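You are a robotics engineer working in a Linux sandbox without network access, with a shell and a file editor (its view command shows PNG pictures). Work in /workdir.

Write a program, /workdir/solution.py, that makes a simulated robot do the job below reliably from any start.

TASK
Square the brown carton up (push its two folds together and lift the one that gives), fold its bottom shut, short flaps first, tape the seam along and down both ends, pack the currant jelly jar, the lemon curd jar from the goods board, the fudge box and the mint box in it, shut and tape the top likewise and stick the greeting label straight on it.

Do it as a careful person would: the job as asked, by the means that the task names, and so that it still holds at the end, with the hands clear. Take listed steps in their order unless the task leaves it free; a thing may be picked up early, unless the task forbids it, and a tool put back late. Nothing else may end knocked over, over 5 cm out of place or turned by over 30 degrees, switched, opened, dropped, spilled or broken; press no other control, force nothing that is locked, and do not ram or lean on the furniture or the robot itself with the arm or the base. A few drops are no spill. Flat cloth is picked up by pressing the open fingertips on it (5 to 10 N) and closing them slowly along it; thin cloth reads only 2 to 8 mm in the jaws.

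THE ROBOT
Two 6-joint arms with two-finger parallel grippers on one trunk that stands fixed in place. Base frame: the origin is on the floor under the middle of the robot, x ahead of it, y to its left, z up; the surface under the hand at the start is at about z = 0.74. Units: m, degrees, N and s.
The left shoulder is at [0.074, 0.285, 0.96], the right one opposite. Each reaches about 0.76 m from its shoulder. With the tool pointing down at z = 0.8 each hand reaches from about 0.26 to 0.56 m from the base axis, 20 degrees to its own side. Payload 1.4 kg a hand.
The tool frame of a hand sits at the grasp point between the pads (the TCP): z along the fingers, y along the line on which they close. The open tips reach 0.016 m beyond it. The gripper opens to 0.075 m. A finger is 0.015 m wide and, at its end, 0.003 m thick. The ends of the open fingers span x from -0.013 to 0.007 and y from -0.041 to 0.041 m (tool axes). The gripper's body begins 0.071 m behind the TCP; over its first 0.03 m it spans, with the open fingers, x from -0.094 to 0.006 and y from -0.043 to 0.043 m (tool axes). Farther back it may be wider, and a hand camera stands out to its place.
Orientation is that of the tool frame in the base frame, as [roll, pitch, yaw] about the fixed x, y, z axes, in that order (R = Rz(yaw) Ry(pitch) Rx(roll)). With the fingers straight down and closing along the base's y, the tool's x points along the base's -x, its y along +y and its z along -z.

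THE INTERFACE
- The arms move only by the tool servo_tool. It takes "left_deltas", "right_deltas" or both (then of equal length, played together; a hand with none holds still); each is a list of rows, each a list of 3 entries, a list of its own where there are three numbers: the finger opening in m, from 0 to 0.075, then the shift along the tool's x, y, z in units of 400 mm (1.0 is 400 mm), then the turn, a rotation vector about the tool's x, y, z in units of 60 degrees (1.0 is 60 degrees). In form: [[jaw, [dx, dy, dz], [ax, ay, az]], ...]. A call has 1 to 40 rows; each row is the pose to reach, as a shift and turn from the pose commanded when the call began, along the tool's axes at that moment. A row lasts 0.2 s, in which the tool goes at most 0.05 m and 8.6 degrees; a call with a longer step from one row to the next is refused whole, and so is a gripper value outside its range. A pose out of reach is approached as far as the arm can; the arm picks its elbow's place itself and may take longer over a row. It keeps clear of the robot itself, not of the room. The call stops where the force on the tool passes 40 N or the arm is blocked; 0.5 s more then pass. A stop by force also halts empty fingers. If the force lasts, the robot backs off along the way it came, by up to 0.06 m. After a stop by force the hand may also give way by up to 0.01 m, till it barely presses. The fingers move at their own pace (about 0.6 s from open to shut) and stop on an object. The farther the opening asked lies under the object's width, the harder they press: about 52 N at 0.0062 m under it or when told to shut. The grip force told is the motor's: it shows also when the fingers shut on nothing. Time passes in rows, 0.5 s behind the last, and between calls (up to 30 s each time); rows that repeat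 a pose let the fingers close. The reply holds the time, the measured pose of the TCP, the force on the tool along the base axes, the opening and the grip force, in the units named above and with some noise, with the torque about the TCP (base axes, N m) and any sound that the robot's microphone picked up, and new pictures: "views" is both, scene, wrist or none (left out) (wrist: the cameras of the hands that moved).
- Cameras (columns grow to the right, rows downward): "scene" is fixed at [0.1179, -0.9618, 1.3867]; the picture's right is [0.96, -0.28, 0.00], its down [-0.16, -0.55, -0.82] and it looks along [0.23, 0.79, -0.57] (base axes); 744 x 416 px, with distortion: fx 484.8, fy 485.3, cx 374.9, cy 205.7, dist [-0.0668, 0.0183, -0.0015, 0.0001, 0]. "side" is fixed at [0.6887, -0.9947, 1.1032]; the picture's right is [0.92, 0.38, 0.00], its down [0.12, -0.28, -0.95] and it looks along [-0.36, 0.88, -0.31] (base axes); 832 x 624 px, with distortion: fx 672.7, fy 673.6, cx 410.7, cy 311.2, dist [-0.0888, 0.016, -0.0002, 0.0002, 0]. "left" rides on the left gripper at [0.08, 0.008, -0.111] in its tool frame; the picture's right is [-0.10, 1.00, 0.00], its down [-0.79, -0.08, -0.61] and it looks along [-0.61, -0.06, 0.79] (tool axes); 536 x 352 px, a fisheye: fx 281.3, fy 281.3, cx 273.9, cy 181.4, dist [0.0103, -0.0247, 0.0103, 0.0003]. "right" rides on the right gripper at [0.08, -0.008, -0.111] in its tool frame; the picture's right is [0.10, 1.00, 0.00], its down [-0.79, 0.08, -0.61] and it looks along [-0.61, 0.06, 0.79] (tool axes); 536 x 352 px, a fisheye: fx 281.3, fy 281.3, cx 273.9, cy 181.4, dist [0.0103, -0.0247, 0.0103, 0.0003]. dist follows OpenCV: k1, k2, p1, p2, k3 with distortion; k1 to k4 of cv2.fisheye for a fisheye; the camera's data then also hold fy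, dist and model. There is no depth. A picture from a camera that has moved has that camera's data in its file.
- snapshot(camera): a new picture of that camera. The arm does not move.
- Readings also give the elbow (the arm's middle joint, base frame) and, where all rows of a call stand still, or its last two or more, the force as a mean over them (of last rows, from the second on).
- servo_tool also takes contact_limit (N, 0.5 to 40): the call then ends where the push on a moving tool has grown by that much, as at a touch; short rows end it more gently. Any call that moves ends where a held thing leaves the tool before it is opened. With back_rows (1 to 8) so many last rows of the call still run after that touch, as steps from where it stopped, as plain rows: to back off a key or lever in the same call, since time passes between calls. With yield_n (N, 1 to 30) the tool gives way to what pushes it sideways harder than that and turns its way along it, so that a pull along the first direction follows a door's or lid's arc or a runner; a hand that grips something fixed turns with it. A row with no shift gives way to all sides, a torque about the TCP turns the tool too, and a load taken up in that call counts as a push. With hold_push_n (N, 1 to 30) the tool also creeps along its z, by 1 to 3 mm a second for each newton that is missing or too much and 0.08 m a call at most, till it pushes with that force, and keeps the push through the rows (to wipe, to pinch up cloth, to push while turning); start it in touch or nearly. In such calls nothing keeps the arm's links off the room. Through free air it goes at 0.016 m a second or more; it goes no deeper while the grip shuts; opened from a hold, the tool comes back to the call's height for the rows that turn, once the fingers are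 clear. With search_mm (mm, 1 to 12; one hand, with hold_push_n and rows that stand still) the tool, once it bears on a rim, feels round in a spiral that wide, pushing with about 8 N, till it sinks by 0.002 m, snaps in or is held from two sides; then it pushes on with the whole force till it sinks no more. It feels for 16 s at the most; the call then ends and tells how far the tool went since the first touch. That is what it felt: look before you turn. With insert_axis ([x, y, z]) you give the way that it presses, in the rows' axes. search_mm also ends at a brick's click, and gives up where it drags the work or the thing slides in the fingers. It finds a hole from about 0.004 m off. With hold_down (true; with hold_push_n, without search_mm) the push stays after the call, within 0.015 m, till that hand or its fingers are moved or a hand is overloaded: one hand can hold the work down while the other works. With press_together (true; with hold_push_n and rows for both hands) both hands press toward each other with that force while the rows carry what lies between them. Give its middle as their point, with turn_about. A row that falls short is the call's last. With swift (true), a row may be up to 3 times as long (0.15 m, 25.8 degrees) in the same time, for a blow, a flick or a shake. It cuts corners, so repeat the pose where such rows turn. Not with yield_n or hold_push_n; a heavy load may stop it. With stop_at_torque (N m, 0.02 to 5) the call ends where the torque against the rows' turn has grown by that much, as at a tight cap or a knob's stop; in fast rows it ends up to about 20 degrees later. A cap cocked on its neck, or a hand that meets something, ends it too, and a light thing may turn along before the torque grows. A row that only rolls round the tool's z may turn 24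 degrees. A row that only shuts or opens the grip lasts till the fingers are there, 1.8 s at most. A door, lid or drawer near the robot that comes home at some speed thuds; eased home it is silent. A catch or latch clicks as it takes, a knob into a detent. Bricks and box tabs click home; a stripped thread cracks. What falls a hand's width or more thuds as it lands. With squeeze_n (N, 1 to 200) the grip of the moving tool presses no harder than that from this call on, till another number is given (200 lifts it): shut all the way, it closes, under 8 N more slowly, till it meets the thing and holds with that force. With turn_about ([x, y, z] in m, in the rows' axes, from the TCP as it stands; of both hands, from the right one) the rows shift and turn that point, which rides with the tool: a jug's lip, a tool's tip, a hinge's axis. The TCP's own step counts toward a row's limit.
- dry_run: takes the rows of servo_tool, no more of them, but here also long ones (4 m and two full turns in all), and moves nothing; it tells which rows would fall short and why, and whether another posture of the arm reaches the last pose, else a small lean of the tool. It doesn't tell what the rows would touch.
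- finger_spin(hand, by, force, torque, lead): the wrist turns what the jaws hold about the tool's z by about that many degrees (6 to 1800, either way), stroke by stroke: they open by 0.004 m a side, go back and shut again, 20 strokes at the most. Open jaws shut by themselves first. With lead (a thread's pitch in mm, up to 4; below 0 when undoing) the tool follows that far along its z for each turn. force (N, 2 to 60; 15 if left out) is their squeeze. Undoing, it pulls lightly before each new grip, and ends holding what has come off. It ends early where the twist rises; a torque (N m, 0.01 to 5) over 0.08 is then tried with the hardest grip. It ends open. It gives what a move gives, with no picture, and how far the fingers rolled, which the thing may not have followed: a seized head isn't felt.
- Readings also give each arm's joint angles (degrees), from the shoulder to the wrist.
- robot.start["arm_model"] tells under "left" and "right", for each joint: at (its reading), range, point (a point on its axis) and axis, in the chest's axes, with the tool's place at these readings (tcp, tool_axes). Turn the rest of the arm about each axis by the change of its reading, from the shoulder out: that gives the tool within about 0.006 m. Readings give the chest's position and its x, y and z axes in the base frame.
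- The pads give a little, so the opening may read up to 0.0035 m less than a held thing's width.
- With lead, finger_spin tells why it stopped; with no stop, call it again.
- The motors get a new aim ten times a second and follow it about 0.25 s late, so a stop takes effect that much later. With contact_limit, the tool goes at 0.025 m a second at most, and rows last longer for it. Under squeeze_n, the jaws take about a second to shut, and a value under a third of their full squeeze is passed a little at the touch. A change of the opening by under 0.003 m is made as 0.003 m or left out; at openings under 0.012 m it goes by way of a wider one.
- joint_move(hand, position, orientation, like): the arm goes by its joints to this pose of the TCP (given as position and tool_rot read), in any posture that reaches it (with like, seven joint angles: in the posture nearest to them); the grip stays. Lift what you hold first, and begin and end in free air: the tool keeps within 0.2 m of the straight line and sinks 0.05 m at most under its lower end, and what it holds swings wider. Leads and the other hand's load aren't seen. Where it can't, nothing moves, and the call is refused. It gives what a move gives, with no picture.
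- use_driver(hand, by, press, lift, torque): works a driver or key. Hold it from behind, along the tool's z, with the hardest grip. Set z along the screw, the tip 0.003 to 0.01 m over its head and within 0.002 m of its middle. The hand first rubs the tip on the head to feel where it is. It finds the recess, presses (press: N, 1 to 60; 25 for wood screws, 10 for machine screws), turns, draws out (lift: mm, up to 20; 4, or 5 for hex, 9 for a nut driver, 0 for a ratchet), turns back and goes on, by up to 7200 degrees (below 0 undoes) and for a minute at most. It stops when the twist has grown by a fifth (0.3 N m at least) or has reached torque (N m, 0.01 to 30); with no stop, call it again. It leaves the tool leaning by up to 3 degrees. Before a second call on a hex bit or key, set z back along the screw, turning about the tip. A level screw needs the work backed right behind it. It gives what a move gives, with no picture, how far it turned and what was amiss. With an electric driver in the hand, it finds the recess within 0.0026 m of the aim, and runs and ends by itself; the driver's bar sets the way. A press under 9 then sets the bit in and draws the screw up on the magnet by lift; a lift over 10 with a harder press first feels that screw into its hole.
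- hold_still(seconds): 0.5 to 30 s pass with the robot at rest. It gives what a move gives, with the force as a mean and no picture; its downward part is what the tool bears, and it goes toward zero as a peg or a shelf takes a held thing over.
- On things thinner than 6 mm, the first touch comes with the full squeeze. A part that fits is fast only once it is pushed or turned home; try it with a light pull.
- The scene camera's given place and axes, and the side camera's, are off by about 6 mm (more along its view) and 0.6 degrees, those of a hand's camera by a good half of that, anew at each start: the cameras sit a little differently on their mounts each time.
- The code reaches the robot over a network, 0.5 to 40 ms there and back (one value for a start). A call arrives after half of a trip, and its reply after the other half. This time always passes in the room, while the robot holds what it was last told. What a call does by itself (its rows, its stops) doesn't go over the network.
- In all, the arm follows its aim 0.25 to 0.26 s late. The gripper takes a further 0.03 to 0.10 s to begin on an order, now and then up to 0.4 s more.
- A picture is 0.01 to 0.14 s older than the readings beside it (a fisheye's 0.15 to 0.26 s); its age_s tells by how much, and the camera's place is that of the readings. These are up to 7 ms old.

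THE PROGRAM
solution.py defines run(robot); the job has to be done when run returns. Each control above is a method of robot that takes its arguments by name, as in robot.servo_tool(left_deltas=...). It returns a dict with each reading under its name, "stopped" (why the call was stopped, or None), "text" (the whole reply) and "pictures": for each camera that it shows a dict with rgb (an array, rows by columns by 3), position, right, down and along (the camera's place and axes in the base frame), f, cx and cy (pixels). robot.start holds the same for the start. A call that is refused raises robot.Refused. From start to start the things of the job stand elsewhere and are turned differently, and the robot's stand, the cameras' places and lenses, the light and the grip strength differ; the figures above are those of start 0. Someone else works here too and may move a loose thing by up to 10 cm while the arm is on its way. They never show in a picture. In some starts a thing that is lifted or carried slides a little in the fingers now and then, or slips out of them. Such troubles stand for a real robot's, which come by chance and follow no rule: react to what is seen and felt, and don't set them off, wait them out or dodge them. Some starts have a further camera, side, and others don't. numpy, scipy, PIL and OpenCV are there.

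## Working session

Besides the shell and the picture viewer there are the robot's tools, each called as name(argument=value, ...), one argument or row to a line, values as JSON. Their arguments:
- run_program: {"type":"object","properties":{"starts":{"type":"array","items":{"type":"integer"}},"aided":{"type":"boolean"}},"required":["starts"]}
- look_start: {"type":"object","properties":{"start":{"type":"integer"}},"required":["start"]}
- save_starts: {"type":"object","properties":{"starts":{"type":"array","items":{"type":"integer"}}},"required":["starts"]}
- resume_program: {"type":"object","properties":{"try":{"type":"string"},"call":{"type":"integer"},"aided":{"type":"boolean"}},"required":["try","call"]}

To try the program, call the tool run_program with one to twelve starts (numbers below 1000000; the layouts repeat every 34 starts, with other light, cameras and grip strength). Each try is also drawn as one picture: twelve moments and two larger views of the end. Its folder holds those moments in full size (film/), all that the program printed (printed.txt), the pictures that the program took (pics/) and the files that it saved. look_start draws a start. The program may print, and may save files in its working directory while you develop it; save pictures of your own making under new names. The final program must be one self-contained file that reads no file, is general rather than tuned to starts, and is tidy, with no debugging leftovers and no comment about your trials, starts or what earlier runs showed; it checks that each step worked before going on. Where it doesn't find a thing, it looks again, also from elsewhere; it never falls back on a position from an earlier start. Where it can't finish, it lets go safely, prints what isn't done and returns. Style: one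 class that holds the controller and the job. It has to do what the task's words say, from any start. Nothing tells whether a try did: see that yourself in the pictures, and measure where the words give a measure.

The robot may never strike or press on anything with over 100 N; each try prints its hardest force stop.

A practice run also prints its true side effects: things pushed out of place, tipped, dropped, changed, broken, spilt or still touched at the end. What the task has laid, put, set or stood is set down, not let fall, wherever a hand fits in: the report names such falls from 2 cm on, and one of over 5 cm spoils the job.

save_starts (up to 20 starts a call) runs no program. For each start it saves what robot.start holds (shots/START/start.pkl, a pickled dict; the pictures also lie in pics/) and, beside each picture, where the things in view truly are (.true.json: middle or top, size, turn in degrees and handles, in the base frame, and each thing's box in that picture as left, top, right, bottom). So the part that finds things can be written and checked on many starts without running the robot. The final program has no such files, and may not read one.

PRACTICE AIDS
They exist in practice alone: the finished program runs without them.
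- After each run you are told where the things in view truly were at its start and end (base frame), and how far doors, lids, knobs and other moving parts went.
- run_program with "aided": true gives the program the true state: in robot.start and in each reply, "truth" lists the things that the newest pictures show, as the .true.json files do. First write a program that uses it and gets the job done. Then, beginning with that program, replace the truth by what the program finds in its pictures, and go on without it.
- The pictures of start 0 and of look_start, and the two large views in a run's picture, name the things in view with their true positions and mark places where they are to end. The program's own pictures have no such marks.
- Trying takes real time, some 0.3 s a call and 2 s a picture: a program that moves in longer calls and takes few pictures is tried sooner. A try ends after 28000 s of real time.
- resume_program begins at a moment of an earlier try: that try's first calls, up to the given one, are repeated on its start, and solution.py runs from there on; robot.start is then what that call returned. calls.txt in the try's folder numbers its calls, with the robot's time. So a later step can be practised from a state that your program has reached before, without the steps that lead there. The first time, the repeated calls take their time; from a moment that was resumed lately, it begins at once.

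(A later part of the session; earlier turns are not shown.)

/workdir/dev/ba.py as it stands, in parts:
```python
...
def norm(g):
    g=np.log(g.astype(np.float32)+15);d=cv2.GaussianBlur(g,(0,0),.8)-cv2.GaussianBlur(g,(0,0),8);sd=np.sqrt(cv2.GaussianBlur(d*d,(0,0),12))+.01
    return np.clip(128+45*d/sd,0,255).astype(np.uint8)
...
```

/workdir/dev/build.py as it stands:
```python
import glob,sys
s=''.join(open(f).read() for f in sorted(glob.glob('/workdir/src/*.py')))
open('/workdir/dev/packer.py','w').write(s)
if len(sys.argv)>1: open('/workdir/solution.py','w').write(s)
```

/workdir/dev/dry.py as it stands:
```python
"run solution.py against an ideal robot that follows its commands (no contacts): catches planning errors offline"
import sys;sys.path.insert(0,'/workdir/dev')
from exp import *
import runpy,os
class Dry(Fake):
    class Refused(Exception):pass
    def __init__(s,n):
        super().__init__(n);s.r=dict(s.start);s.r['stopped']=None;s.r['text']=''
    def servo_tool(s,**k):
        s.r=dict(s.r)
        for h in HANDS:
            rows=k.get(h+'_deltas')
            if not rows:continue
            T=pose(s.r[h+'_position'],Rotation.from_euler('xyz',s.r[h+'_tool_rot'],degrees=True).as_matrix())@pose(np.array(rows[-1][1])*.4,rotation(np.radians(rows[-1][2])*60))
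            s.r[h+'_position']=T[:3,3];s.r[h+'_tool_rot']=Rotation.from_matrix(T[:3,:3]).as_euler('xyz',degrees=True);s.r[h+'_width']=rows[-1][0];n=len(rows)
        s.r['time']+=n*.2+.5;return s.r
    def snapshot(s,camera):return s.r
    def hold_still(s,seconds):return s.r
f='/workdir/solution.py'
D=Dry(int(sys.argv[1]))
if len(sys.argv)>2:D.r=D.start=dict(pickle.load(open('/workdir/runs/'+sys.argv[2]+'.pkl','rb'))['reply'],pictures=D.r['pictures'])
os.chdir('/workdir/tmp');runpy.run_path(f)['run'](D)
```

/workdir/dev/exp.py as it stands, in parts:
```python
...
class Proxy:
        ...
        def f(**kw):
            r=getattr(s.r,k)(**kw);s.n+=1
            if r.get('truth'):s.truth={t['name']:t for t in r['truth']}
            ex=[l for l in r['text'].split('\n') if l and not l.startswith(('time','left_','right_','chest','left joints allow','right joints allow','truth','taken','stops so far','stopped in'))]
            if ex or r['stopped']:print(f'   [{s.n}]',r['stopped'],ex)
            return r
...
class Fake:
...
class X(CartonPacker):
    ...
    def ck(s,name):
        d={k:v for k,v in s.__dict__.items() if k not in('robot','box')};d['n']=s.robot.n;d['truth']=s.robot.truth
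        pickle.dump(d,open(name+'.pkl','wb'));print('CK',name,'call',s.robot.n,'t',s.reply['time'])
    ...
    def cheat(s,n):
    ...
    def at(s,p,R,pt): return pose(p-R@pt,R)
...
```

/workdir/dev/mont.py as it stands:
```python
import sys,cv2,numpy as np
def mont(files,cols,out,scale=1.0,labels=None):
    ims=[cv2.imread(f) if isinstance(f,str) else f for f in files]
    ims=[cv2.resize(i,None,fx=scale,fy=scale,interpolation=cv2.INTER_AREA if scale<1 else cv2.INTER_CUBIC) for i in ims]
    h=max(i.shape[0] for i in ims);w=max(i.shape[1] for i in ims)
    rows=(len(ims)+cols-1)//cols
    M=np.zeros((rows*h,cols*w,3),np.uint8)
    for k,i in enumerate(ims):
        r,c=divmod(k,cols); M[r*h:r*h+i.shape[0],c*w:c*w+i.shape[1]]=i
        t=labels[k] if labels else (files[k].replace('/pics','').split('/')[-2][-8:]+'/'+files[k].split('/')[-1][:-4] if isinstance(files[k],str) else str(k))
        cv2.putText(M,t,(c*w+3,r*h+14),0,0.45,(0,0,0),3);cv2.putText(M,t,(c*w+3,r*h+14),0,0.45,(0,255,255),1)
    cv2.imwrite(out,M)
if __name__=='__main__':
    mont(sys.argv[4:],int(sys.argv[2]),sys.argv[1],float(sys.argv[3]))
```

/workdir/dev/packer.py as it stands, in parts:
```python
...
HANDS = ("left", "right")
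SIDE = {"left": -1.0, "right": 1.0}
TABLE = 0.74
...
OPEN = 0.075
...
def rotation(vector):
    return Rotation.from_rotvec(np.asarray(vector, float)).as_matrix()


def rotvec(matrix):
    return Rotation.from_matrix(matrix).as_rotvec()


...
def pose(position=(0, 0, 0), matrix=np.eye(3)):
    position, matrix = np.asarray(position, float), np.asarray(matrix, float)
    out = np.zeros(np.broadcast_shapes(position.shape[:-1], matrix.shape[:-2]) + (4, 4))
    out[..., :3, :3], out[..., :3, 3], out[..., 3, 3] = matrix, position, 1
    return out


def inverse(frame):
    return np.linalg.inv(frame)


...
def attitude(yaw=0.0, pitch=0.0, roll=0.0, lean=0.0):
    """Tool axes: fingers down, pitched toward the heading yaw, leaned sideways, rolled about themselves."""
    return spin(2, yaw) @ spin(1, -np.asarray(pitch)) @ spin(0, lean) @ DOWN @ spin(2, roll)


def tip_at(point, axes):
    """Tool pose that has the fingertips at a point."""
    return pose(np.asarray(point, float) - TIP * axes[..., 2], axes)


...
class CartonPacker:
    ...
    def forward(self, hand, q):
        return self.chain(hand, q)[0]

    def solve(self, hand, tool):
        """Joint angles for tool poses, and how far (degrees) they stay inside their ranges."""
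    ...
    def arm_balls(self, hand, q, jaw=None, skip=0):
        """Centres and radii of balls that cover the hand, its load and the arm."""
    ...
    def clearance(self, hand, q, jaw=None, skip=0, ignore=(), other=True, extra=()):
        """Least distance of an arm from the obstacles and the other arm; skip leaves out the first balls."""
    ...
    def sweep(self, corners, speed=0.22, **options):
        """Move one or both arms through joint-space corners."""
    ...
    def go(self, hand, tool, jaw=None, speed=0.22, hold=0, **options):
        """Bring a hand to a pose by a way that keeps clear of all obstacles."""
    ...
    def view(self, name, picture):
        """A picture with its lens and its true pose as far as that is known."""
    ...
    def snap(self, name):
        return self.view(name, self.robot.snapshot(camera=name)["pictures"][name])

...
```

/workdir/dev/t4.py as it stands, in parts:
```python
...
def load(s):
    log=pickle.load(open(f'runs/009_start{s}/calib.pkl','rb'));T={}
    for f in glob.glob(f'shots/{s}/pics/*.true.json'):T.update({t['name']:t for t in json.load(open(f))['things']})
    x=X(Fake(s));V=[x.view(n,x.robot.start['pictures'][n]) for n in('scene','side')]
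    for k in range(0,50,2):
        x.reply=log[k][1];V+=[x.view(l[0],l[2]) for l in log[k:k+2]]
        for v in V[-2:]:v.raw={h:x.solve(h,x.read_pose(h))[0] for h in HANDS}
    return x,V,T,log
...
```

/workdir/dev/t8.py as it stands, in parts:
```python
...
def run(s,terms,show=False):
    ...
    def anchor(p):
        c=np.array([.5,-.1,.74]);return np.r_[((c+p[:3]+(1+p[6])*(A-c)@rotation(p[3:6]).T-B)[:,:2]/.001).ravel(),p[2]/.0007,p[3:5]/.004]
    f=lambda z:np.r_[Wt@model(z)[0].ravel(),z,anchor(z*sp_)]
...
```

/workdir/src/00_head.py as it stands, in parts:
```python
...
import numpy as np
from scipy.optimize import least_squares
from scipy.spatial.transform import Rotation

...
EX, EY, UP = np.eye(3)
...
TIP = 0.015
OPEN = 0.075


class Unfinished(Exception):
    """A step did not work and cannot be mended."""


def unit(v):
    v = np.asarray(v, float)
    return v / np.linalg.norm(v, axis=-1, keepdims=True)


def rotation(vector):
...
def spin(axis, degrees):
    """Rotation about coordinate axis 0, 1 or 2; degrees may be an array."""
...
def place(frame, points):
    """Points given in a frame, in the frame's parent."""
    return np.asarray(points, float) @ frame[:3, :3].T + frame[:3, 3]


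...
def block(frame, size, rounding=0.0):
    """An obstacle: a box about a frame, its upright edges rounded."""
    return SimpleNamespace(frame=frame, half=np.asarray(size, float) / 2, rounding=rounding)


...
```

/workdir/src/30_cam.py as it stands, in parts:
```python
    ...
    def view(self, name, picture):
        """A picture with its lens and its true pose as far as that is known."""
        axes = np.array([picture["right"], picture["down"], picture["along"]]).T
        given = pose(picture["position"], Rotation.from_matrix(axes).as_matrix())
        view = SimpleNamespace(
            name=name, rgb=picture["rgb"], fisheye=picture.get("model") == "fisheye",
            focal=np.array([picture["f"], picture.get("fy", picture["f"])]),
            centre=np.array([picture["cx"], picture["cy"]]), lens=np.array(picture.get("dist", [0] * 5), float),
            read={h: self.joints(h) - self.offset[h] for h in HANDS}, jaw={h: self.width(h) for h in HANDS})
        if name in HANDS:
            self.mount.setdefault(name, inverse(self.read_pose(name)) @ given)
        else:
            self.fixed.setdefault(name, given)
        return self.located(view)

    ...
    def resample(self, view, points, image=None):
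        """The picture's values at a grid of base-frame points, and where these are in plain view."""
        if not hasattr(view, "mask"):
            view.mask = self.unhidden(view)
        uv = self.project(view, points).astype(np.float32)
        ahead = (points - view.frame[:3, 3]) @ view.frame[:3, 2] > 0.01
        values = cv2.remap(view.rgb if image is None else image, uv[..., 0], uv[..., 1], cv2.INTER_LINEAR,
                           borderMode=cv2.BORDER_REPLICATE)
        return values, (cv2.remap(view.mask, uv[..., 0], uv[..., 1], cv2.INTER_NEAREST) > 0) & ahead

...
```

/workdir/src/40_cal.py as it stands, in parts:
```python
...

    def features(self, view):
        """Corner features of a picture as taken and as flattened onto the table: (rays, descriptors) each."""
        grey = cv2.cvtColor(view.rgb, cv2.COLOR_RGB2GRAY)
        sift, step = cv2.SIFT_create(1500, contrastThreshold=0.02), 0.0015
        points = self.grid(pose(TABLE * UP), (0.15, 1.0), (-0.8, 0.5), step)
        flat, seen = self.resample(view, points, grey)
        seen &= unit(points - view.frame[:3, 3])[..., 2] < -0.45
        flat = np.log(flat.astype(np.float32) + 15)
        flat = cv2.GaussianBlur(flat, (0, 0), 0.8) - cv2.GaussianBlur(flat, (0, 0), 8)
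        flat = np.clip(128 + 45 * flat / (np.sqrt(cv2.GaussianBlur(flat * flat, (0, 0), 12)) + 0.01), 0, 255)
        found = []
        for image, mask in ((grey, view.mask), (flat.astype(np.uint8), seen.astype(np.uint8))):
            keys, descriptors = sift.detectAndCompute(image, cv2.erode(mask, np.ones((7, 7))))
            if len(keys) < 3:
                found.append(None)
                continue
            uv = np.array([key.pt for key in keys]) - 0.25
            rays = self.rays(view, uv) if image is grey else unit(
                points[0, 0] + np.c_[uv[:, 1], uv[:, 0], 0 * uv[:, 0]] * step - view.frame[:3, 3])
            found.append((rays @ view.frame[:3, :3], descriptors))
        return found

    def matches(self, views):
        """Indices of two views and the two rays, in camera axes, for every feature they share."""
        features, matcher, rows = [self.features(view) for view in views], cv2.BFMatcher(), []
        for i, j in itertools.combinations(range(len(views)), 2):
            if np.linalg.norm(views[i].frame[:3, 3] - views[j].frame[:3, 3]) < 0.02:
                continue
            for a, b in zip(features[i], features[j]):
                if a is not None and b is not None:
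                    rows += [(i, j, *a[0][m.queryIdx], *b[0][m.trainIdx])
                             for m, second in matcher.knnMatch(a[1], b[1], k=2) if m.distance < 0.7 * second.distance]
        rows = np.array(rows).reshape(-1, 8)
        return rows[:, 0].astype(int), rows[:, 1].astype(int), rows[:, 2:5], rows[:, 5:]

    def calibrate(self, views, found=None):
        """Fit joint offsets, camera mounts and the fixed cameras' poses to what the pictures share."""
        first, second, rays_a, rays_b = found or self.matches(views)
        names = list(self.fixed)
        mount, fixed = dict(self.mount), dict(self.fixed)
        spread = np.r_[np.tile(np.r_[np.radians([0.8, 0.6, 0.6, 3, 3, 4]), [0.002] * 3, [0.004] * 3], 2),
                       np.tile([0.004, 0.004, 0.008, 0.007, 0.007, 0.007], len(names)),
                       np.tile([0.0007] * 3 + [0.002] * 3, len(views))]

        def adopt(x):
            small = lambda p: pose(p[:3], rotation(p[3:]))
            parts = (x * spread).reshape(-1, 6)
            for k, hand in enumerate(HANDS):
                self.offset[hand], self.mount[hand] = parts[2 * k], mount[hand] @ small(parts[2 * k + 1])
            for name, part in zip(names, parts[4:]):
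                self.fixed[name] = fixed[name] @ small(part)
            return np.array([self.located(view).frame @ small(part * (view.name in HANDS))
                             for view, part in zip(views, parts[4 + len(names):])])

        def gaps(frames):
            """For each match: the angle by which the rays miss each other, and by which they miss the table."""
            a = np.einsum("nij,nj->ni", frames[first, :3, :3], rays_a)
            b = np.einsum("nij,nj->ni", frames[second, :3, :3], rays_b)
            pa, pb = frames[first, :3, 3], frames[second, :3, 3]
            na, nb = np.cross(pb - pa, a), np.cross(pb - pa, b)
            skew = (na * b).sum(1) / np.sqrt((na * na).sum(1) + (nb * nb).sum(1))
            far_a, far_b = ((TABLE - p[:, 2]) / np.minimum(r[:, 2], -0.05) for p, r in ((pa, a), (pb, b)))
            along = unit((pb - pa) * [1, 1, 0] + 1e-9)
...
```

```bash
cd /workdir; cat > dev/t20.py <<'E'
"design of the survey poses"
from exp import *
b=X(Fake(0));rng=np.random.default_rng(2)
for h in HANDS:b.view(h,b.robot.start['pictures'][h])
small=lambda p:pose(p[:3],rotation(p[3:]))
sig=np.r_[np.radians([1.5,.6,.6,3,3,4]),[.01]*3,[.017]*3,[.004]*3,[.005]*3]
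def frames(h,Q,p):
    B=pose(b.base[h]+[0,0,.9]);T=B@small(p[6:12])@inverse(B)@b.forward(h,Q+p[:6]);return T,T@b.mount[h]@small(p[12:])
def jac(h,Q):
    T0,C0=frames(h,Q,0*sig);JT,JC=[],[]
    for e in np.eye(18):
        T,C=frames(h,Q,e*sig*1e-3);JT.append((T-T0)[:,:3,3]*1e3);JC.append(np.c_[(C-C0)[:,:3,3]/.0012,rotvec(C[:,:3,:3]@C0[:,:3,:3].transpose(0,2,1))/.003]*1e3)
    return np.stack(JT,-1),np.stack(JC,-1)
def safe(h,Q):
    c,r=b.arm_balls(h,Q,jaw=OPEN);ok=((c[...,2]-r).min(-1)>.865)&((c[...,0]+r-.4*(c[...,2]-.85)).max(-1)<.55)
    ok&=((-SIDE[h]*(c[...,1]+.03))-r).min(-1)>.02
    return ok&(b.clearance(h,Q,other=False)>.03)
for h in HANDS:
    N=60000;Q=np.radians(rng.uniform([-50,-40,45,-60,45,-100],[60,50,140,78,135,100],(N,6)));C=b.forward(h,Q)@b.mount[h]
    hit=C[:,:3,3]+C[:,:3,2]*((TABLE-C[:,2,3])/np.minimum(C[:,2,2],-.01))[:,None];lo,hi={'left':(-.2,.25),'right':(-.6,-.05)}[h]
    k=(C[:,2,2]<-.62)&(hit[:,0]>.36)&(hit[:,0]<.66)&(hit[:,1]>lo)&(hit[:,1]<hi)&(C[:,2,3]<1.25)&(b.forward(h,Q)[:,2,2]<-.25);Q,hit,C=Q[k],hit[k],C[k];k=safe(h,Q);Q,hit,C=Q[k],hit[k],C[k];print(h,len(Q))
    P=rng.uniform([.3,lo+.1,.75],[.6,hi-.05,.92],(3000,3));R=attitude(np.degrees(np.arctan2(P[:,1]-b.base[h][1],P[:,0]-.06))+rng.uniform(-35,35,3000),rng.uniform(0,65,3000),rng.uniform(-110,110,3000));q,m=b.solve(h,tip_at(P,R));W=jac(h,q[m>5])[0];G=np.einsum('nij,nik->jk',W,W)/len(W)
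    J=jac(h,Q)[1];I=np.einsum('nij,nik->njk',J,J);S=[]
    want={'left':[(.42,.12),(.62,.1),(.45,-.12)],'right':[(.45,-.22),(.52,-.52),(.6,-.25)]}[h]
    def pickone(k,S):
        H=np.eye(18)+I[S].sum(0);v=np.einsum('njk,kj->n',np.linalg.inv(H+I),G)
        if k<3:v=v+1*((np.linalg.norm(hit[:,:2]-want[k],axis=1)>.04)|(C[:,2,3]<1.07)|(C[:,2,2]>-.75))
        if S:v=v*(1+.06*np.abs(Q[:,None]-Q[S]).max(-1).min(1))
        return int(v.argmin())
    for k in range(9):S.append(pickone(k,S))
    for rep in range(2):
        for k in range(9):S[k]=pickone(k,S[:k]+S[k+1:])
    print('rms tip',np.sqrt(np.trace(np.linalg.inv(np.eye(18)+I[S].sum(0))@G)))
    Z=np.radians(np.round(np.degrees(Q[S])));D=np.zeros((9,9))
    for i in range(9):
        for j in range(9):
            q=np.linspace(Z[i],Z[j],25);T=b.forward(h,q);D[i,j]=np.linalg.norm(rotvec(T[1:,:3,:3]@T[:-1,:3,:3].transpose(0,2,1)),axis=1).sum()/.68+(0 if safe(h,q)[2:-2].all() else 30)
    start=np.abs(Z-np.radians([25,0,100,75,90,25])).max(1)/.68
    o=min((p for p in itertools.permutations(range(1,9))),key=lambda p:start[p[0]]+sum(D[p[i],p[i+1]] for i in range(7))+D[p[-1],0]);o=list(o)+[0]
    for i,j in zip([o[0]]+o,o):print(np.degrees(Z[j]).round().astype(int).tolist(),C[S[j],:3,3].round(2),hit[S[j],:2].round(2),C[S[j],2,2].round(2),D[i,j].round(1))
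E
cd dev; time python3 t20.py
```

```text
left 563
rms tip 0.001462683055863249
[43, 23, 110, 62, 129, -43] [0.31 0.21 1.04] [0.37 0.21] -0.98 0.0
[14, 24, 59, 76, 105, -70] [0.44 0.34 1.19] [0.65 0.07] -0.8 0.9
[35, 13, 113, 15, 91, -85] [0.45 0.18 1.02] [ 0.48 -0.18] -0.62 1.1
[37, -6, 139, 11, 88, 97] [0.22 0.02 1.01] [0.51 0.09] -0.66 4.6
[37, -6, 139, 11, 88, 97] [0.22 0.02 1.01] [0.51 0.09] -0.66 0.0
[19, 23, 85, 73, 45, 43] [0.29 0.12 1.13] [ 0.46 -0.08] -0.83 1.4
[-20, 27, 103, 75, 55, -9] [0.25 0.36 1.02] [0.42 0.2 ] -0.76 0.3
[16, 33, 87, 75, 73, 77] [0.36 0.08 1.03] [0.38 0.18] -0.94 1.5
[19, 27, 79, 74, 65, 86] [0.37 0.05 1.11] [0.44 0.12] -0.97 0.4
right 991
rms tip 0.0013882094076855234
[17, 19, 112, 67, 129, 18] [ 0.23 -0.26  1.  ] [ 0.44 -0.44] -0.69 0.0
[17, 19, 112, 67, 129, 18] [ 0.23 -0.26  1.  ] [ 0.44 -0.44] -0.69 0.0
[17, 19, 112, 67, 129, 18] [ 0.23 -0.26  1.  ] [ 0.44 -0.44] -0.69 0.0
[24, -33, 114, 61, 129, -85] [ 0.23 -0.37  1.25] [ 0.61 -0.22] -0.78 2.2
[10, 1, 125, 32, 79, -97] [ 0.41 -0.35  1.  ] [ 0.41 -0.06] -0.66 1.2
[10, 1, 125, 32, 79, -97] [ 0.41 -0.35  1.  ] [ 0.41 -0.06] -0.66 0.0
[8, 0, 135, 10, 49, 73] [ 0.26 -0.15  1.04] [ 0.61 -0.05] -0.64 4.3
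[-47, 22, 97, 56, 46, 60] [ 0.35 -0.44  1.09] [ 0.52 -0.52] -0.88 1.3
[-15, -19, 118, 75, 53, 52] [ 0.19 -0.22  1.16] [ 0.45 -0.23] -0.85 1.0
real	0m2.751s
user	0m2.559s
sys	0m0.262s
```

```bash
cd /workdir/dev; sed -i 's/N=60000/N=500000/; s/if S:v=v\*(1+.06\*np.abs(Q\[:,None\]-Q\[S\]).max(-1).min(1))/if S:v=v+(np.linalg.norm(C[:,None,:3,3]-C[S,:3,3],axis=-1).min(1)<.07)/' t20.py; time python3 t20.py
```

```text
left 4585
rms tip 0.0012780168818485114
[21, 31, 87, 71, 85, 96] [0.38 0.04 1.01] [0.4  0.22] -0.83 0.0
[-33, 22, 116, 76, 45, -11] [0.2  0.37 1.02] [0.43 0.19] -0.68 2.1
[37, -22, 110, 66, 57, 71] [0.1  0.11 1.2 ] [ 0.43 -0.11] -0.76 0.7
[13, 5, 138, -10, 71, 94] [0.32 0.1  1.01] [0.65 0.17] -0.63 1.3
[26, -20, 97, 74, 123, -64] [0.24 0.35 1.25] [0.62 0.12] -0.76 4.5
[46, 22, 110, 69, 131, 6] [0.21 0.19 1.02] [0.44 0.23] -0.77 1.0
[31, 22, 94, 48, 81, -92] [0.48 0.18 1.01] [ 0.36 -0.08] -0.69 2.4
[40, 10, 133, -16, 111, -95] [0.4  0.19 1.03] [ 0.56 -0.1 ] -0.66 1.2
[32, 29, 80, 73, 113, -91] [0.48 0.2  1.09] [0.4  0.14] -0.96 1.4
right 8353
rms tip 0.0012391449016004041
[-15, 33, 82, 70, 101, 87] [ 0.46 -0.29  0.98] [ 0.4  -0.55] -0.67 0.0
[-35, 13, 128, 6, 47, 68] [ 0.34 -0.35  1.  ] [ 0.64 -0.48] -0.63 31.7
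[-11, 33, 94, 68, 46, 89] [ 0.46 -0.25  1.06] [ 0.4 -0.2] -0.97 1.6
[-21, 25, 107, 76, 50, -22] [ 0.23 -0.37  1.  ] [ 0.44 -0.13] -0.63 2.5
[58, -32, 107, 76, 89, 91] [ 0.04 -0.1   1.19] [ 0.53 -0.07] -0.67 1.5
[-19, -24, 103, 73, 120, -70] [ 0.15 -0.47  1.24] [ 0.52 -0.53] -0.79 3.1
[-2, 12, 134, -11, 133, -76] [ 0.32 -0.44  1.01] [ 0.65 -0.49] -0.63 0.6
[21, 7, 126, 12, 131, -91] [ 0.39 -0.31  1.07] [ 0.58 -0.26] -0.85 1.0
[16, 33, 75, 70, 115, -84] [ 0.5  -0.32  1.09] [ 0.48 -0.24] -0.97 0.9
real	0m11.791s
user	0m10.168s
sys	0m1.809s
```

```bash
cd /workdir; python3 - <<'E'
s=open('src/40_cal.py').read()
i=s.index('    def matches(self, views):')
s=s[:i]+'''    def matches(self, views):
        """The view and the ray (camera axes) of every feature, and the pairs of features that look alike."""
        owners, rays, kinds, count = [], [], ([], []), 0
        for k, view in enumerate(views):
            for kind, found in zip(kinds, self.features(view)):
                if found is not None:
                    kind.append((view.frame[:3, 3], count, found[1]))
                    owners += [k] * len(found[0])
                    rays.append(found[0])
                    count += len(found[0])
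        pairs = []
        for kind in kinds:
            for (here, first, a), (there, second, b) in itertools.combinations(kind, 2):
                if np.linalg.norm(here - there) > 0.03:
                    unlike = 1 - unit(a) @ unit(b).T
                    best, runner_up = np.partition(unlike, 1, axis=1)[:, :2].T
                    sure = np.flatnonzero(best < 0.52 * runner_up)
                    pairs.append(np.c_[first + sure, second + unlike[sure].argmin(1)])
        return np.array(owners), np.vstack(rays), np.vstack(pairs)

    @staticmethod
    def crossing(origins, rays, track):
        """For each track the point nearest to all its rays."""
        across = np.eye(3) - rays[:, :, None] * rays[:, None]
        weight = np.ones(len(track))
        for _ in range(2):
            part = across * weight[:, None, None]
            normal, target = np.zeros((track.max() + 1, 3, 3)), np.zeros((track.max() + 1, 3, 1))
            np.add.at(normal, track, part)
            np.add.at(target, track, part @ origins[..., None])
            points = np.linalg.solve(normal + 1e-7 * np.eye(3), target)[..., 0]
            to = points[track] - origins
            weight = 1 / ((to * to).sum(1) + 0.01) / (1 + ((unit(to) - rays) ** 2).sum(1) / 0.004 ** 2)
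        return points

    @staticmethod
    def on_table(points, sure):
        """Which points lie in the lowest well-filled plane near the table's height."""
        near = sure & (np.abs(points - [0.55, -0.2, TABLE]) < [0.35, 0.6, 0.04]).all(1)
        if near.sum() < 30:
            raise Unfinished("the table's grain is not seen")
        flat = np.c_[points[:, :2], np.ones(len(points))]
        triples = np.random.default_rng(0).choice(np.flatnonzero(near), (600, 3))
        planes = (np.linalg.pinv(flat[triples]) @ points[triples, 2:])[..., 0]
        above = points[near, 2:] - flat[near] @ planes.T
        best = planes[((np.abs(above) < 0.0012).sum(0) - (above < -0.004).sum(0)).argmax()]
        return near & (np.abs(points[:, 2] - flat @ best) < 0.002)

    def bundle(self, frames, owner, local, track, scale, level):
        """Normal equations for the cameras' shifts and turns with the points eliminated, the points and misses."""
        origins, rays = frames[owner, :3, 3], (frames[owner, :3, :3] @ local[..., None])[..., 0]
        points = self.crossing(origins, rays, track)
        to = points[track] - origins
        far = np.linalg.norm(to, axis=1)[:, None, None] + 1e-6
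        miss = to / far[:, 0] - rays
        angle = np.linalg.norm(miss, axis=1)
        weight = (far > 0.08) / (1 + (angle[:, None, None] / scale) ** 2) / (0.4 * scale)
        by_point = weight * (np.eye(3) - rays[:, :, None] * rays[:, None]) / far
        slopes = np.concatenate([by_point, -by_point, weight * np.cross(np.eye(3), rays[:, None]),
                                 weight * miss[..., None]], 2)
        products = np.swapaxes(slopes, 1, 2) @ slopes
        per_point, per_view = np.zeros((len(points), 3, 10)), np.zeros((len(frames), 6, 10))
        np.add.at(per_point, track, products[:, :3])
        np.add.at(per_view, owner, products[:, 3:9])
        per_point[:, :, :3] += 100 * np.eye(3)
        sure = np.linalg.inv(per_point[:, :, :3])[:, 2, 2] < 0.002 ** 2
        if level:
            flat = self.on_table(points, sure)
            per_point[flat, 2, 2] += 0.001 ** -2
            per_point[flat, 2, 9] += 0.001 ** -2 * (points[flat, 2] - TABLE)
        root = np.linalg.cholesky(np.linalg.inv(per_point[:, :, :3]))
        rows, columns = np.broadcast_arrays(6 * owner[:, None, None] + np.arange(6)[:, None],
                                            3 * track[:, None, None] + np.arange(3))
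        link = sparse.csr_matrix(((products[:, 3:9, :3] @ root[track]).ravel(), (rows.ravel(), columns.ravel())),
                                 shape=(6 * len(frames), 3 * len(points)))
        normal = block_diag(*per_view[:, :, 3:9]) - (link @ link.T).toarray()
        slope = per_view[:, :, 9].ravel() - link @ (np.swapaxes(root, 1, 2) @ per_point[:, :, 9:]).ravel()
        return normal, slope, points[sure], angle

    def calibrate(self, views):
        """Fit joint offsets, arm stands, camera mounts and fixed cameras to what the pictures share."""
        owner, local, pairs = self.matches(views)
        mount, fixed = dict(self.mount), dict(self.fixed)
        arm = np.r_[np.radians([1.5, 0.6, 0.6, 3, 3, 4]), [0.01] * 3, [0.015] * 3, [0.003, 0.003, 0.006], [0.005] * 3]
        spread = np.r_[arm, arm, np.tile([0.008, 0.008, 0.015, 0.012, 0.012, 0.012], len(fixed)),
                       np.tile([0.0007] * 3 + [0.002] * 3, len(views))]
        names = np.array([view.name for view in views])

        def adopt(x):
            values = (x * spread).reshape(-1, 6)
            moves, frames = pose(values[:, :3], rotation(values[:, 3:])), np.zeros((len(views), 4, 4))
            for k, hand in enumerate(HANDS):
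                foot = pose(self.base[hand] + 0.9 * UP)
                self.offset[hand], self.stand[hand] = values[3 * k], foot @ moves[3 * k + 1] @ inverse(foot)
                self.mount[hand] = mount[hand] @ moves[3 * k + 2]
                read = np.array([view.read[hand] for view in views if view.name == hand])
                frames[names == hand] = self.forward(hand, read + self.offset[hand]) @ self.mount[hand]
            for name, move in zip(fixed, moves[6:]):
                frames[names == name] = self.fixed[name] = fixed[name] @ move
            return frames @ moves[6 + len(fixed):]

        x = np.zeros(len(spread))
        for step, scale in enumerate(np.r_[np.geomspace(0.12, 0.004, 11), [0.003] * 4]):
            nudged = np.array([adopt(x + 0.001 * e) for e in np.eye(len(x))])
            frames = adopt(x)
            turns = rotvec((nudged[..., :3, :3] @ np.swapaxes(frames[:, :3, :3], 1, 2)).reshape(-1, 3, 3))
            slopes = 1000 * np.concatenate([(nudged - frames)[..., :3, 3], turns.reshape(len(x), -1, 3)], 2)
            slopes = slopes.reshape(len(x), -1)
            seen, track = pairs.ravel(), np.repeat(np.arange(len(pairs)), 2)
            normal, slope, points, angle = self.bundle(frames, owner[seen], local[seen], track, scale, False)
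            if scale < 0.0035:
                good = pairs[angle.reshape(-1, 2).max(1) < 0.003]
                links = sparse.coo_matrix((np.ones(len(good)), good.T), shape=(len(owner),) * 2)
                seen = np.unique(good)
                track = np.unique(sparse.csgraph.connected_components(links, False)[1][seen], return_inverse=True)[1]
                normal, slope, points, angle = self.bundle(frames, owner[seen], local[seen], track, scale, step > 11)
            x -= np.linalg.solve(slopes @ normal @ slopes.T + np.eye(len(x)), slopes @ slope + x)
        for view, frame in zip(views, adopt(x)):
            view.frame, view.mask = frame, None
        self.shared = np.bincount(owner[seen][angle < 0.002], minlength=len(views))
        self.fit = x
        return points
'''
open('src/40_cal.py','w').write(s)
s=open('src/00_head.py').read()
s=s.replace('from scipy.optimize import least_squares\n','from scipy import sparse\nfrom scipy.linalg import block_diag\nfrom scipy.optimize import least_squares\n')
open('src/00_head.py','w').write(s)
s=open('src/30_cam.py').read()
s=s.replace('if not hasattr(view, "mask"):','if view.mask is None:').replace('name=name, rgb=picture["rgb"],','name=name, rgb=picture["rgb"], mask=None,')
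open('src/30_cam.py','w').write(s)
E
cat > dev/t21.py <<'E'
from t4 import *
import copy
C=pickle.load(open('tmp/cheat.pkl','rb'));rng=np.random.default_rng(0)
def compare(x,c):
    "tip differences after the best common planar gauge"
    y=X(Fake(3));A,B=[],[]
    for h,lo,hi in(('left',-.2,.2),('right',-.55,-.05)):
        y.offset[h],y.stand[h],_=c[h];P=rng.uniform([.3,lo,.75],[.6,hi,.92],(400,3));R=attitude(np.degrees(np.arctan2(P[:,1]-y.base[h][1],P[:,0]-.06))+rng.uniform(-35,35,400),rng.uniform(0,65,400),rng.uniform(-110,110,400));q,m=y.solve(h,tip_at(P,R));q=q[m>5]
        A.append(y.forward(h,q)[:,:3,3]);B.append(x.forward(h,q-y.offset[h]+x.offset[h])[:,:3,3])
    n=len(A[0]);A,B=np.vstack(A),np.vstack(B);f=lambda p:(place(pose([p[0],p[1],0],spin(2,p[2])),A-[.45,-.1,0])+[.45,-.1,0]-B);p=least_squares(lambda p:f(p).ravel(),[0,0,0]).x;e=f(p)*1e3
    return f'gauge {(p*[1e3,1e3,1]).round(1)} L mean {e[:n].mean(0).round(1)} sd {e[:n].std(0).round(1)} R mean {e[n:].mean(0).round(1)} sd {e[n:].std(0).round(1)}'
for s in(3,12):
  for sub in(range(0,10),range(8,17),range(16,25),range(25)):
    x,V,T,log=load(s);V=V[:2]+[V[2+2*k+j] for k in sub for j in(0,1)];t=time.time();P=x.calibrate(V)
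    print(s,sub,round(time.time()-t),len(P),x.shared[:8],compare(x,C[s]),'slack',x.fit[48:].std().round(2))
E
python3 dev/t21.py
```

```text
3 range(0, 10) 13 1093 [385 194 159 274 120 245 196 226] gauge [-12.2  -3.1  -0. ] L mean [-0.4  4.   0.3] sd [0.5 0.5 0.8] R mean [ 0.4 -3.4  2.8] sd [0.7 1.3 1. ] slack 0.8
3 range(8, 17) 11 1006 [352 193 154 460 310 211 307 117] gauge [-4.1 -4.8 -0.4] L mean [-0.9  2.6  2.1] sd [1.3 0.4 0.8] R mean [ 0.7 -2.2  2.9] sd [0.8 1.  0.7] slack 0.88
3 range(16, 25) 10 916 [374 188 289 201 167 402 264 190] gauge [ 2.3 -2.8 -0.3] L mean [-0.2  0.3  2.2] sd [0.1 0.2 0.3] R mean [ 0.2 -0.3  0.9] sd [0.5 0.4 0.8] slack 0.66
3 range(0, 25) 44 2731 [497 246 271 331 199 310 259 340] gauge [-8.5 -3.1 -0.2] L mean [-0.4  3.   2. ] sd [0.5 0.3 0.5] R mean [ 0.3 -2.5  3.4] sd [0.5 0.9 0.7] slack 1.05
12 range(0, 10) 13 826 [212 111  98 215  36 196 131 263] gauge [ -9.6 -15.8  -0.2] L mean [0.1 3.5 2.7] sd [0.7 0.4 1. ] R mean [-0.1 -2.9  2.3] sd [0.8 1.1 0.7] slack 0.89
12 range(8, 17) 10 576 [151 103  49 341 141 207 186  86] gauge [-10.5 -11.5  -0.3] L mean [-0.4  2.5  2.1] sd [0.6 0.4 0.8] R mean [ 0.4 -2.3  1.2] sd [0.8 0.8 0.8] slack 0.82
12 range(16, 25) 12 680 [235 105 233 184  40 386 140 201] gauge [ -4.7 -12.1   0.1] L mean [0.1 2.1 3. ] sd [0.5 0.1 0.6] R mean [-0.1 -1.9  0.6] sd [0.4 0.4 1.2] slack 0.79
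12 range(0, 25) 37 2158 [290 148 160 260  83 295 183 349] gauge [ -8.3 -13.8  -0.9] L mean [-0.3  3.6  2.8] sd [0.4 0.2 0.5] R mean [ 0.2 -3.1  2.7] sd [0.5 0.8 0.5] slack 1.03
```

```bash
cd /workdir; cat > dev/t22.py <<'E'
import t8
from t8 import *
src=open('/workdir/dev/t8.py').read()
for s in(3,12):
    run(s,['base','off','mount'],1)
exec(src[src.index('def run'):src.index('DATA={')].replace("/.001).ravel()","/.05).ravel()"),t8.__dict__)
for s in(3,12):
    t8.run(s,['base','off','mount'],1)
E
python3 dev/t22.py
```

```text
3 ['base', 'off', 'mount'] chi2 208 rms mm [0.5 1.3 0.6] deg [0.17 0.08 0.05] gauge [-7.2  6.8 -0. ] [-0.02  0.07  0.86] 0.006
     left base [-18.74  -1.38   3.29   0.17  -0.63   0.07]
     left off [-0.47  0.35 -0.28 -4.55 -1.82 -2.32]
     left mount [ 3.88 -0.97 -1.64  0.25  0.09  0.02]
     right base [ 6.12  5.1  -1.07 -0.12 -1.13  0.  ]
     right off [ 0.02  0.51  0.2   1.23  0.52 -7.56]
     right mount [-0.12 -2.6   2.53 -0.5   0.44  0.33]
     start disp by offsets left [18.8 10.2 -3.3]
     start disp by offsets right [ -2.7 -10.4  -2.4]
     scene [-0.1  3.7  0.6] [-0.39  0.    0.01]
     side [ 1.  -3.7 -2.8] [0.11 0.2  0.03]
12 ['base', 'off', 'mount'] chi2 873 rms mm [1.4 2.6 2.9] deg [0.59 0.45 0.14] gauge [ 24.1 -13.    0.1] [ 0.   -0.15 -0.81] 0.0171
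     left base [16.94  3.74 -4.66 -0.07 -0.55 -0.16]
     left off [ 1.11 -0.65  0.25  2.43  2.01  3.83]
     left mount [ 0.59  1.62 -6.97  0.1   0.12  0.07]
     right base [12.47 -0.74 -6.27  0.05 -0.83 -0.16]
     right off [-1.09 -0.04  0.07  2.98 -2.55 -1.28]
     right mount [  0.76   2.2  -11.57   0.15   0.01  -0.  ]
     start disp by offsets left [-10.    3.4   3.3]
     start disp by offsets right [-12.3  -3.4   3.3]
     scene [-9.1  2.5 -1.2] [-0.18  1.01  0.69]
     side [-8.5  4.7  7.6] [0.21 0.28 0.34]
3 ['base', 'off', 'mount'] chi2 203 rms mm [0.4 1.2 0.6] deg [0.17 0.08 0.05] gauge [-3.3 -4.5 -0. ] [-0.01  0.07 -0.52] 0.0032
     left base [-5.55 -2.12  3.1   0.17 -0.64 -0.11]
     left off [ 0.73  0.34 -0.28 -4.55 -1.82 -2.32]
     left mount [ 3.89 -0.97 -1.63  0.25  0.09  0.02]
     right base [ 5.05  3.98 -1.5  -0.13 -1.13 -0.17]
     right off [-1.18  0.51  0.2   1.23  0.52 -7.56]
     right mount [-0.12 -2.6   2.54 -0.5   0.44  0.33]
     start disp by offsets left [22.3  5.4 -3.3]
     start disp by offsets right [  1.4 -14.5  -2.4]
     scene [-3.1 10.8 -0.5] [-0.38  0.7   1.21]
     side [-9.9 -1.7 -7.6] [0.12 1.56 0.33]
12 ['base', 'off', 'mount'] chi2 863 rms mm [1.5 2.8 3. ] deg [0.6  0.43 0.14] gauge [  6.4 -24.1   0. ] [-0.01 -0.12 -2.3 ] 0.0216
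     left base [10.63  4.   -3.93 -0.07 -0.53 -0.35]
     left off [ 2.4  -0.65  0.24  2.43  2.01  3.83]
     left mount [ 0.59  1.64 -7.07  0.1   0.12  0.08]
     right base [-9.44 -0.23 -5.57  0.04 -0.81 -0.35]
     right off [-2.37 -0.04  0.07  2.98 -2.55 -1.28]
     right mount [  0.77   2.2  -11.59   0.15   0.01  -0.  ]
     start disp by offsets left [-14.4  -2.1   3.3]
     start disp by offsets right [-9.8 -8.1  3.3]
     scene [-44.3  11.  -16. ] [-0.2   2.1   1.69]
     side [-54.4   6.7 -14.1] [0.19 1.74 0.64]
```

```bash
cd /workdir; sed -i 's/per_point\[:, :, :3\] += 100 \* np.eye(3)/per_point[:, :, :3] += 0.01 * np.eye(3)/' src/40_cal.py; python3 dev/t21.py
```

```text
3 range(0, 10) 13 1084 [385 196 161 275 121 245 195 223] gauge [ 3.  -2.4 -0.4] L mean [-0.3  3.1 -0.1] sd [0.4 0.4 0.8] R mean [ 0.3 -2.6  2.1] sd [0.5 1.  0.9] slack 0.73
3 range(8, 17) 13 1001 [353 191 153 462 311 212 306 117] gauge [ 4.1 -2.3 -0.4] L mean [-0.7  2.2  1.7] sd [1.1 0.4 0.8] R mean [ 0.6 -1.9  2.4] sd [0.7 0.8 0.6] slack 0.84
3 range(16, 25) 10 917 [376 189 288 201 168 402 266 188] gauge [ 4.4 -1.  -0.3] L mean [-0.2  0.3  2.3] sd [0.1 0.2 0.3] R mean [ 0.1 -0.3  1. ] sd [0.4 0.4 0.8] slack 0.67
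3 range(0, 25) 33 2723 [499 241 271 331 201 311 260 342] gauge [ 3.7 -2.3 -0.4] L mean [-0.3  2.6  1.7] sd [0.5 0.3 0.5] R mean [ 0.3 -2.1  3. ] sd [0.5 0.8 0.6] slack 0.99
12 range(0, 10) 9 829 [218 119 101 215  43 198 137 263] gauge [-9.5  2.2  1. ] L mean [-0.   3.1  1.3] sd [0.4 0.3 0.6] R mean [ 0.  -2.6  0. ] sd [0.4 0.6 0.4] slack 0.71
12 range(8, 17) 8 575 [172 104  47 341 149 220 186  95] gauge [-9.1  2.1  0.8] L mean [-0.6  2.7  1.6] sd [0.9 0.7 0.4] R mean [ 0.5 -2.5  0.9] sd [0.4 0.5 0.5] slack 0.73
12 range(16, 25) 8 676 [234 109 233 185  36 384 135 200] gauge [-9.1  1.7  1. ] L mean [-0.1  1.6  1.7] sd [0.4 0.4 0.8] R mean [ 0.1 -1.4  0. ] sd [0.3 0.3 0.8] slack 0.7
12 range(0, 25) 38 2144 [301 149 157 264  85 293 189 347] gauge [-9.5  1.8  0.8] L mean [-0.4  3.2  2.2] sd [0.4 0.4 0.6] R mean [ 0.4 -2.8  1.7] sd [0.3 0.6 0.4] slack 0.91
```

```bash
cd /workdir; cat > dev/t22.py <<'E'
from t4 import *
C=pickle.load(open('tmp/cheat.pkl','rb'))
for s in(3,):
    x,V,T,log=load(s);m0=dict(x.mount);P=x.calibrate(V);F,_=pickle.load(open(f'tmp/freeb{s}.pkl','rb'));G=np.array([v.frame for v in V])
    a,c=F[2:,:3,3],G[2:,:3,3];R=Rotation.align_vectors(c-c.mean(0),a-a.mean(0))[0].as_matrix();k=np.sqrt(((c-c.mean(0))**2).sum()/((a-a.mean(0))**2).sum())
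    print('scale',k,'res',(((a-a.mean(0))@R.T*k+c.mean(0)-c)*1e3).std(0),'dz',(c-a)[:,2].mean())
    for h in HANDS:
        E=inverse(m0[h])@x.mount[h];B=pose(x.base[h]+[0,0,.9]);S=inverse(B)@x.stand[h]@B
        print(h,np.degrees(x.offset[h]).round(2),'stand',(S[:3,3]*1e3).round(1),np.degrees(rotvec(S[:3,:3])).round(2),'mount',(E[:3,3]*1e3).round(1),np.degrees(rotvec(E[:3,:3])).round(2))
    print(x.fit[48:].reshape(-1,6).std(0),x.fit[48:].reshape(-1,6).mean(0))
    print(np.histogram(P[:,2],np.arange(.7305,.83,.001))[0])
    print(V[2].focal,V[2].lens,V[3].focal,V[3].lens)
E
python3 dev/t22.py
```

```text
scale 0.9937264936960355 res [0.2957 1.0523 0.51  ] dz -0.0019460565851817059
left [-0.18 -0.19  0.24 -4.63 -1.83 -2.31] stand [-11.2  -5.1   0.4] [ 0.22 -0.61  0.06] mount [ 4.  -1.  -0.3] [ 0.2   0.09 -0.02]
right [-0.21  0.05  0.8   1.05  0.46 -7.54] stand [10.3  6.7 -4.5] [-0.17 -1.15 -0.07] mount [-0.1 -1.6  3.2] [-0.51  0.45  0.3 ]
[1.1751 1.0828 1.0601 0.7667 0.9696 0.838 ] [ 0.0059 -0.0029  0.0024 -0.0091  0.017   0.0091]
[  0   2   4   4  12  20  26  79 217 413 250  92  62  26  22  32  30  32  28  38  48  52  40  16  14  10   9  11   4   1   3   5   2   3   6   4   3   3   5   3   3   3
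   3   3   9  10   7   1   3   7  14   6  12   7   7  11   8   6  41  33  23   9  15  10   8   2   4   2   7   3   4   5   3   0   1   7   2   5   1   5   6   8  18  12
  18  20  11   7  11   4  13  15   3   5   1   2   3   4   3]
[281.3 281.3] [ 0.0103 -0.0247  0.0103  0.0003] [281.3 281.3] [ 0.0103 -0.0247  0.0103  0.0003]
```

```bash
cd /workdir; python3 - <<'E'
s=open('src/40_cal.py').read()
s=s.replace('''            per_point[flat, 2, 2] += 0.001 ** -2
            per_point[flat, 2, 9] += 0.001 ** -2 * (points[flat, 2] - TABLE)
''','''            firmness = 20 / flat.sum() / 0.001 ** 2
            per_point[flat, 2, 2] += firmness
            per_point[flat, 2, 9] += firmness * (points[flat, 2] - TABLE)
''')
open('src/40_cal.py','w').write(s)
E
python3 dev/t22.py; sed -i 's/range(16,25),range(25))/range(16,25))/' dev/t21.py; python3 dev/t21.py
```

```text
scale 0.9939646798298746 res [0.2973 1.0548 0.5189] dz -0.0018692705678035294
left [-0.19 -0.18  0.22 -4.62 -1.83 -2.31] stand [-11.4  -5.    0.6] [ 0.21 -0.57  0.06] mount [ 4.  -1.  -0.4] [ 0.2   0.09 -0.02]
right [-0.21  0.06  0.78  1.07  0.46 -7.55] stand [10.1  6.7 -4.4] [-0.17 -1.12 -0.07] mount [-0.1 -1.6  3.2] [-0.51  0.45  0.3 ]
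[1.1503 1.0702 1.0507 0.7617 0.9748 0.8416] [ 0.006  -0.003   0.0024 -0.0093  0.017   0.0093]
[  0   2   4   3  14  19  29  78 215 414 243  94  65  25  23  32  30  31  25  40  48  53  41  16  14  10  10  10   4   1   4   4   2   3   6   3   4   3   5   3   3   3
   3   4   8  11   6   1   4   7  11   7  12   7   8  10   8   6  39  34  24   9  16   9   8   2   4   3   6   3   4   5   3   0   1   7   2   4   2   6   5   8  18  11
  18  20  11   7  11   5  13  14   3   5   1   2   5   2   3]
[281.3 281.3] [ 0.0103 -0.0247  0.0103  0.0003] [281.3 281.3] [ 0.0103 -0.0247  0.0103  0.0003]
3 range(0, 10) 10 1089 [384 196 161 275 121 245 195 222] gauge [ 3.2 -2.4 -0.4] L mean [-0.3  3.1 -0.2] sd [0.4 0.4 0.8] R mean [ 0.3 -2.6  2.1] sd [0.5 1.  0.8] slack 0.72
3 range(8, 17) 9 1004 [353 192 153 461 312 214 306 117] gauge [ 3.9 -2.2 -0.4] L mean [-0.7  2.2  1.7] sd [1.1 0.4 0.8] R mean [ 0.6 -1.9  2.5] sd [0.7 0.8 0.6] slack 0.83
3 range(16, 25) 10 916 [376 189 290 201 167 402 267 188] gauge [ 4.3 -0.9 -0.3] L mean [-0.1  0.2  2.2] sd [0.1 0.2 0.2] R mean [ 0.1 -0.2  1. ] sd [0.4 0.4 0.8] slack 0.66
12 range(0, 10) 11 829 [218 119 102 215  43 199 136 263] gauge [-9.6  2.2  1. ] L mean [-0.1  2.9  1.1] sd [0.4 0.2 0.6] R mean [ 0.1 -2.5 -0. ] sd [0.4 0.6 0.4] slack 0.71
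12 range(8, 17) 8 573 [172 102  47 341 150 219 188  95] gauge [-8.9  2.3  0.7] L mean [-0.4  2.9  1.8] sd [0.9 0.7 0.4] R mean [ 0.4 -2.4  0.8] sd [0.5 0.5 0.6] slack 0.73
12 range(16, 25) 9 674 [234 109 233 185  36 384 135 200] gauge [-9.2  1.6  1. ] L mean [-0.2  1.7  1.7] sd [0.4 0.4 0.8] R mean [ 0.1 -1.5  0.1] sd [0.3 0.3 0.7] slack 0.7
```

```bash
cd /workdir; df -h . | tail -1; nproc; cat > dev/t23.py <<'E'
from exp import *
b=X(Fake(0))
L=np.array([[21,31,87,71,85,96],[-33,22,116,76,45,-11],[37,-22,110,66,57,71],[13,5,138,-10,71,94],[26,-20,97,74,123,-64],[46,22,110,69,131,6],[31,22,94,48,81,-92],[40,10,133,-16,111,-95],[32,29,80,73,113,-91]])
R=np.array([[-15,33,82,70,101,87],[-35,13,128,6,47,68],[-11,33,94,68,46,89],[-21,25,107,76,50,-22],[58,-32,107,76,89,91],[-19,-24,103,73,120,-70],[-2,12,134,-11,133,-76],[21,7,126,12,131,-91],[16,33,75,70,115,-84]])
def gaps(h,Q):
    c,r=b.arm_balls(h,Q,jaw=OPEN);return np.array([(c[...,2]-r).min()-.85,.56-(c[...,0]+r-.4*(c[...,2]-.85)).max(),b.clearance(h,Q,other=False).min()-.015,((-SIDE[h]*(c[...,1]+.03))-r).min()])
out={}
for h,Z in zip(HANDS,(L,R)):
    Z=np.radians(Z);D=np.zeros((9,9));G=np.zeros((9,9))
    for i in range(9):
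        for j in range(9):
            q=np.linspace(Z[i],Z[j],25);T=b.forward(h,q);G[i,j]=gaps(h,q).min();D[i,j]=np.maximum(np.linalg.norm(rotvec(T[1:,:3,:3]@T[:-1,:3,:3].transpose(0,2,1)),axis=1)/.68,np.linalg.norm(np.diff(T[:,:3,3],axis=0),axis=1)/.22).sum()+30*(G[i,j]<.012)
    P=np.array(list(itertools.permutations(range(9))));st=np.abs(Z-np.radians([25,0,100,75,90,25])).max(1)/.68
    o=P[(st[P[:,0]]+D[P[:,:-1],P[:,1:]].sum(1)+.5*st[P[:,-1]]).argmin()];print(h,np.degrees(Z[o]).round().astype(int).tolist(),D[o[:-1],o[1:]].round(1),G[o[:-1],o[1:]].round(3));out[h]=Z[o]
print([b.clearance('left',np.linspace(*out['left'][i:i+2],20),other=np.linspace(*out['right'][i:i+2],20)).min().round(3) for i in range(8)])
E
cd dev; python3 t23.py
```

```text
/dev/vda        252G  2.6G   79G   4% /
2
left [[46, 22, 110, 69, 131, 6], [32, 29, 80, 73, 113, -91], [31, 22, 94, 48, 81, -92], [40, 10, 133, -16, 111, -95], [26, -20, 97, 74, 123, -64], [-33, 22, 116, 76, 45, -11], [21, 31, 87, 71, 85, 96], [37, -22, 110, 66, 57, 71], [13, 5, 138, -10, 71, 94]] [2.  0.9 1.2 1.6 3.9 2.1 1.7 1.5] [0.021 0.021 0.021 0.029 0.022 0.019 0.019 0.027]
right [[-35, 13, 128, 6, 47, 68], [-11, 33, 94, 68, 46, 89], [-15, 33, 82, 70, 101, 87], [-21, 25, 107, 76, 50, -22], [58, -32, 107, 76, 89, 91], [-19, -24, 103, 73, 120, -70], [-2, 12, 134, -11, 133, -76], [21, 7, 126, 12, 131, -91], [16, 33, 75, 70, 115, -84]] [1.6 1.4 2.9 1.6 3.1 1.4 1.  0.9] [0.018 0.014 0.016 0.017 0.017 0.023 0.023 0.018]
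[np.float64(0.036), np.float64(0.036), np.float64(0.042), np.float64(0.044), np.float64(0.042), np.float64(0.034), np.float64(0.034), np.float64(0.042)]
```

```bash
cd /workdir; python3 - <<'E'
s=open('src/00_head.py').read()
s=s.replace('''OPEN = 0.075
''','''OPEN = 0.075

# Postures (degrees) high over the table whose pictures overlap and tell the joints' offsets apart.
SURVEY = {
    "left": [(46, 22, 110, 69, 131, 6), (32, 29, 80, 73, 113, -91), (31, 22, 94, 48, 81, -92),
             (40, 10, 133, -16, 111, -95), (26, -20, 97, 74, 123, -64), (-33, 22, 116, 76, 45, -11),
             (21, 31, 87, 71, 85, 96), (37, -22, 110, 66, 57, 71), (13, 5, 138, -10, 71, 94)],
    "right": [(-35, 13, 128, 6, 47, 68), (-11, 33, 94, 68, 46, 89), (-15, 33, 82, 70, 101, 87),
              (-21, 25, 107, 76, 50, -22), (58, -32, 107, 76, 89, 91), (-19, -24, 103, 73, 120, -70),
              (-2, 12, 134, -11, 133, -76), (21, 7, 126, 12, 131, -91), (16, 33, 75, 70, 115, -84)],
}
''')
open('src/00_head.py','w').write(s)
s=open('src/40_cal.py').read()
s=s.replace('''    def features(self, view):''','''    def survey(self):
        """Pictures of the table from both hands in many postures."""
        views = [self.view(name, picture) for name, picture in self.reply["pictures"].items()]
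        unseen = [block(pose([0.6, 0, TABLE]), [0.9, 2, 0.21]), block(pose([0.8, 0, 0.9]), [0.4, 2, 0.3])]
        for hand in HANDS[::-1]:
            self.go(hand, self.forward(hand, np.radians(SURVEY[hand][0])), OPEN, extra=unseen)
        for postures in zip(*SURVEY.values()):
            if not self.sweep({h: [self.goal[h], np.radians(q)] for h, q in zip(HANDS, postures)}, hold=3):
                raise Unfinished("an arm was stopped while looking round")
            views += [self.snap(hand) for hand in HANDS]
        return views

    def features(self, view):''')
open('src/40_cal.py','w').write(s)
E
cat > solution.py <<'E'
import sys;sys.path.insert(0,'/workdir/dev')
from exp import *
def run(robot):
    b=X(robot);T=dict(b.robot.truth);snap=b.snap
    def snap2(n):
        v=snap(n);T.update(b.robot.truth);return v
    b.snap=snap2;V=b.survey();del b.snap
    V+=[b.snap('scene')];b.V=V;b.T=T;b.ck('survey')
E
python3 dev/dry.py 0; python3 dev/dry.py 16
```

```text
CK survey call 30 t 34.1
CK survey call 30 t 34.1
```

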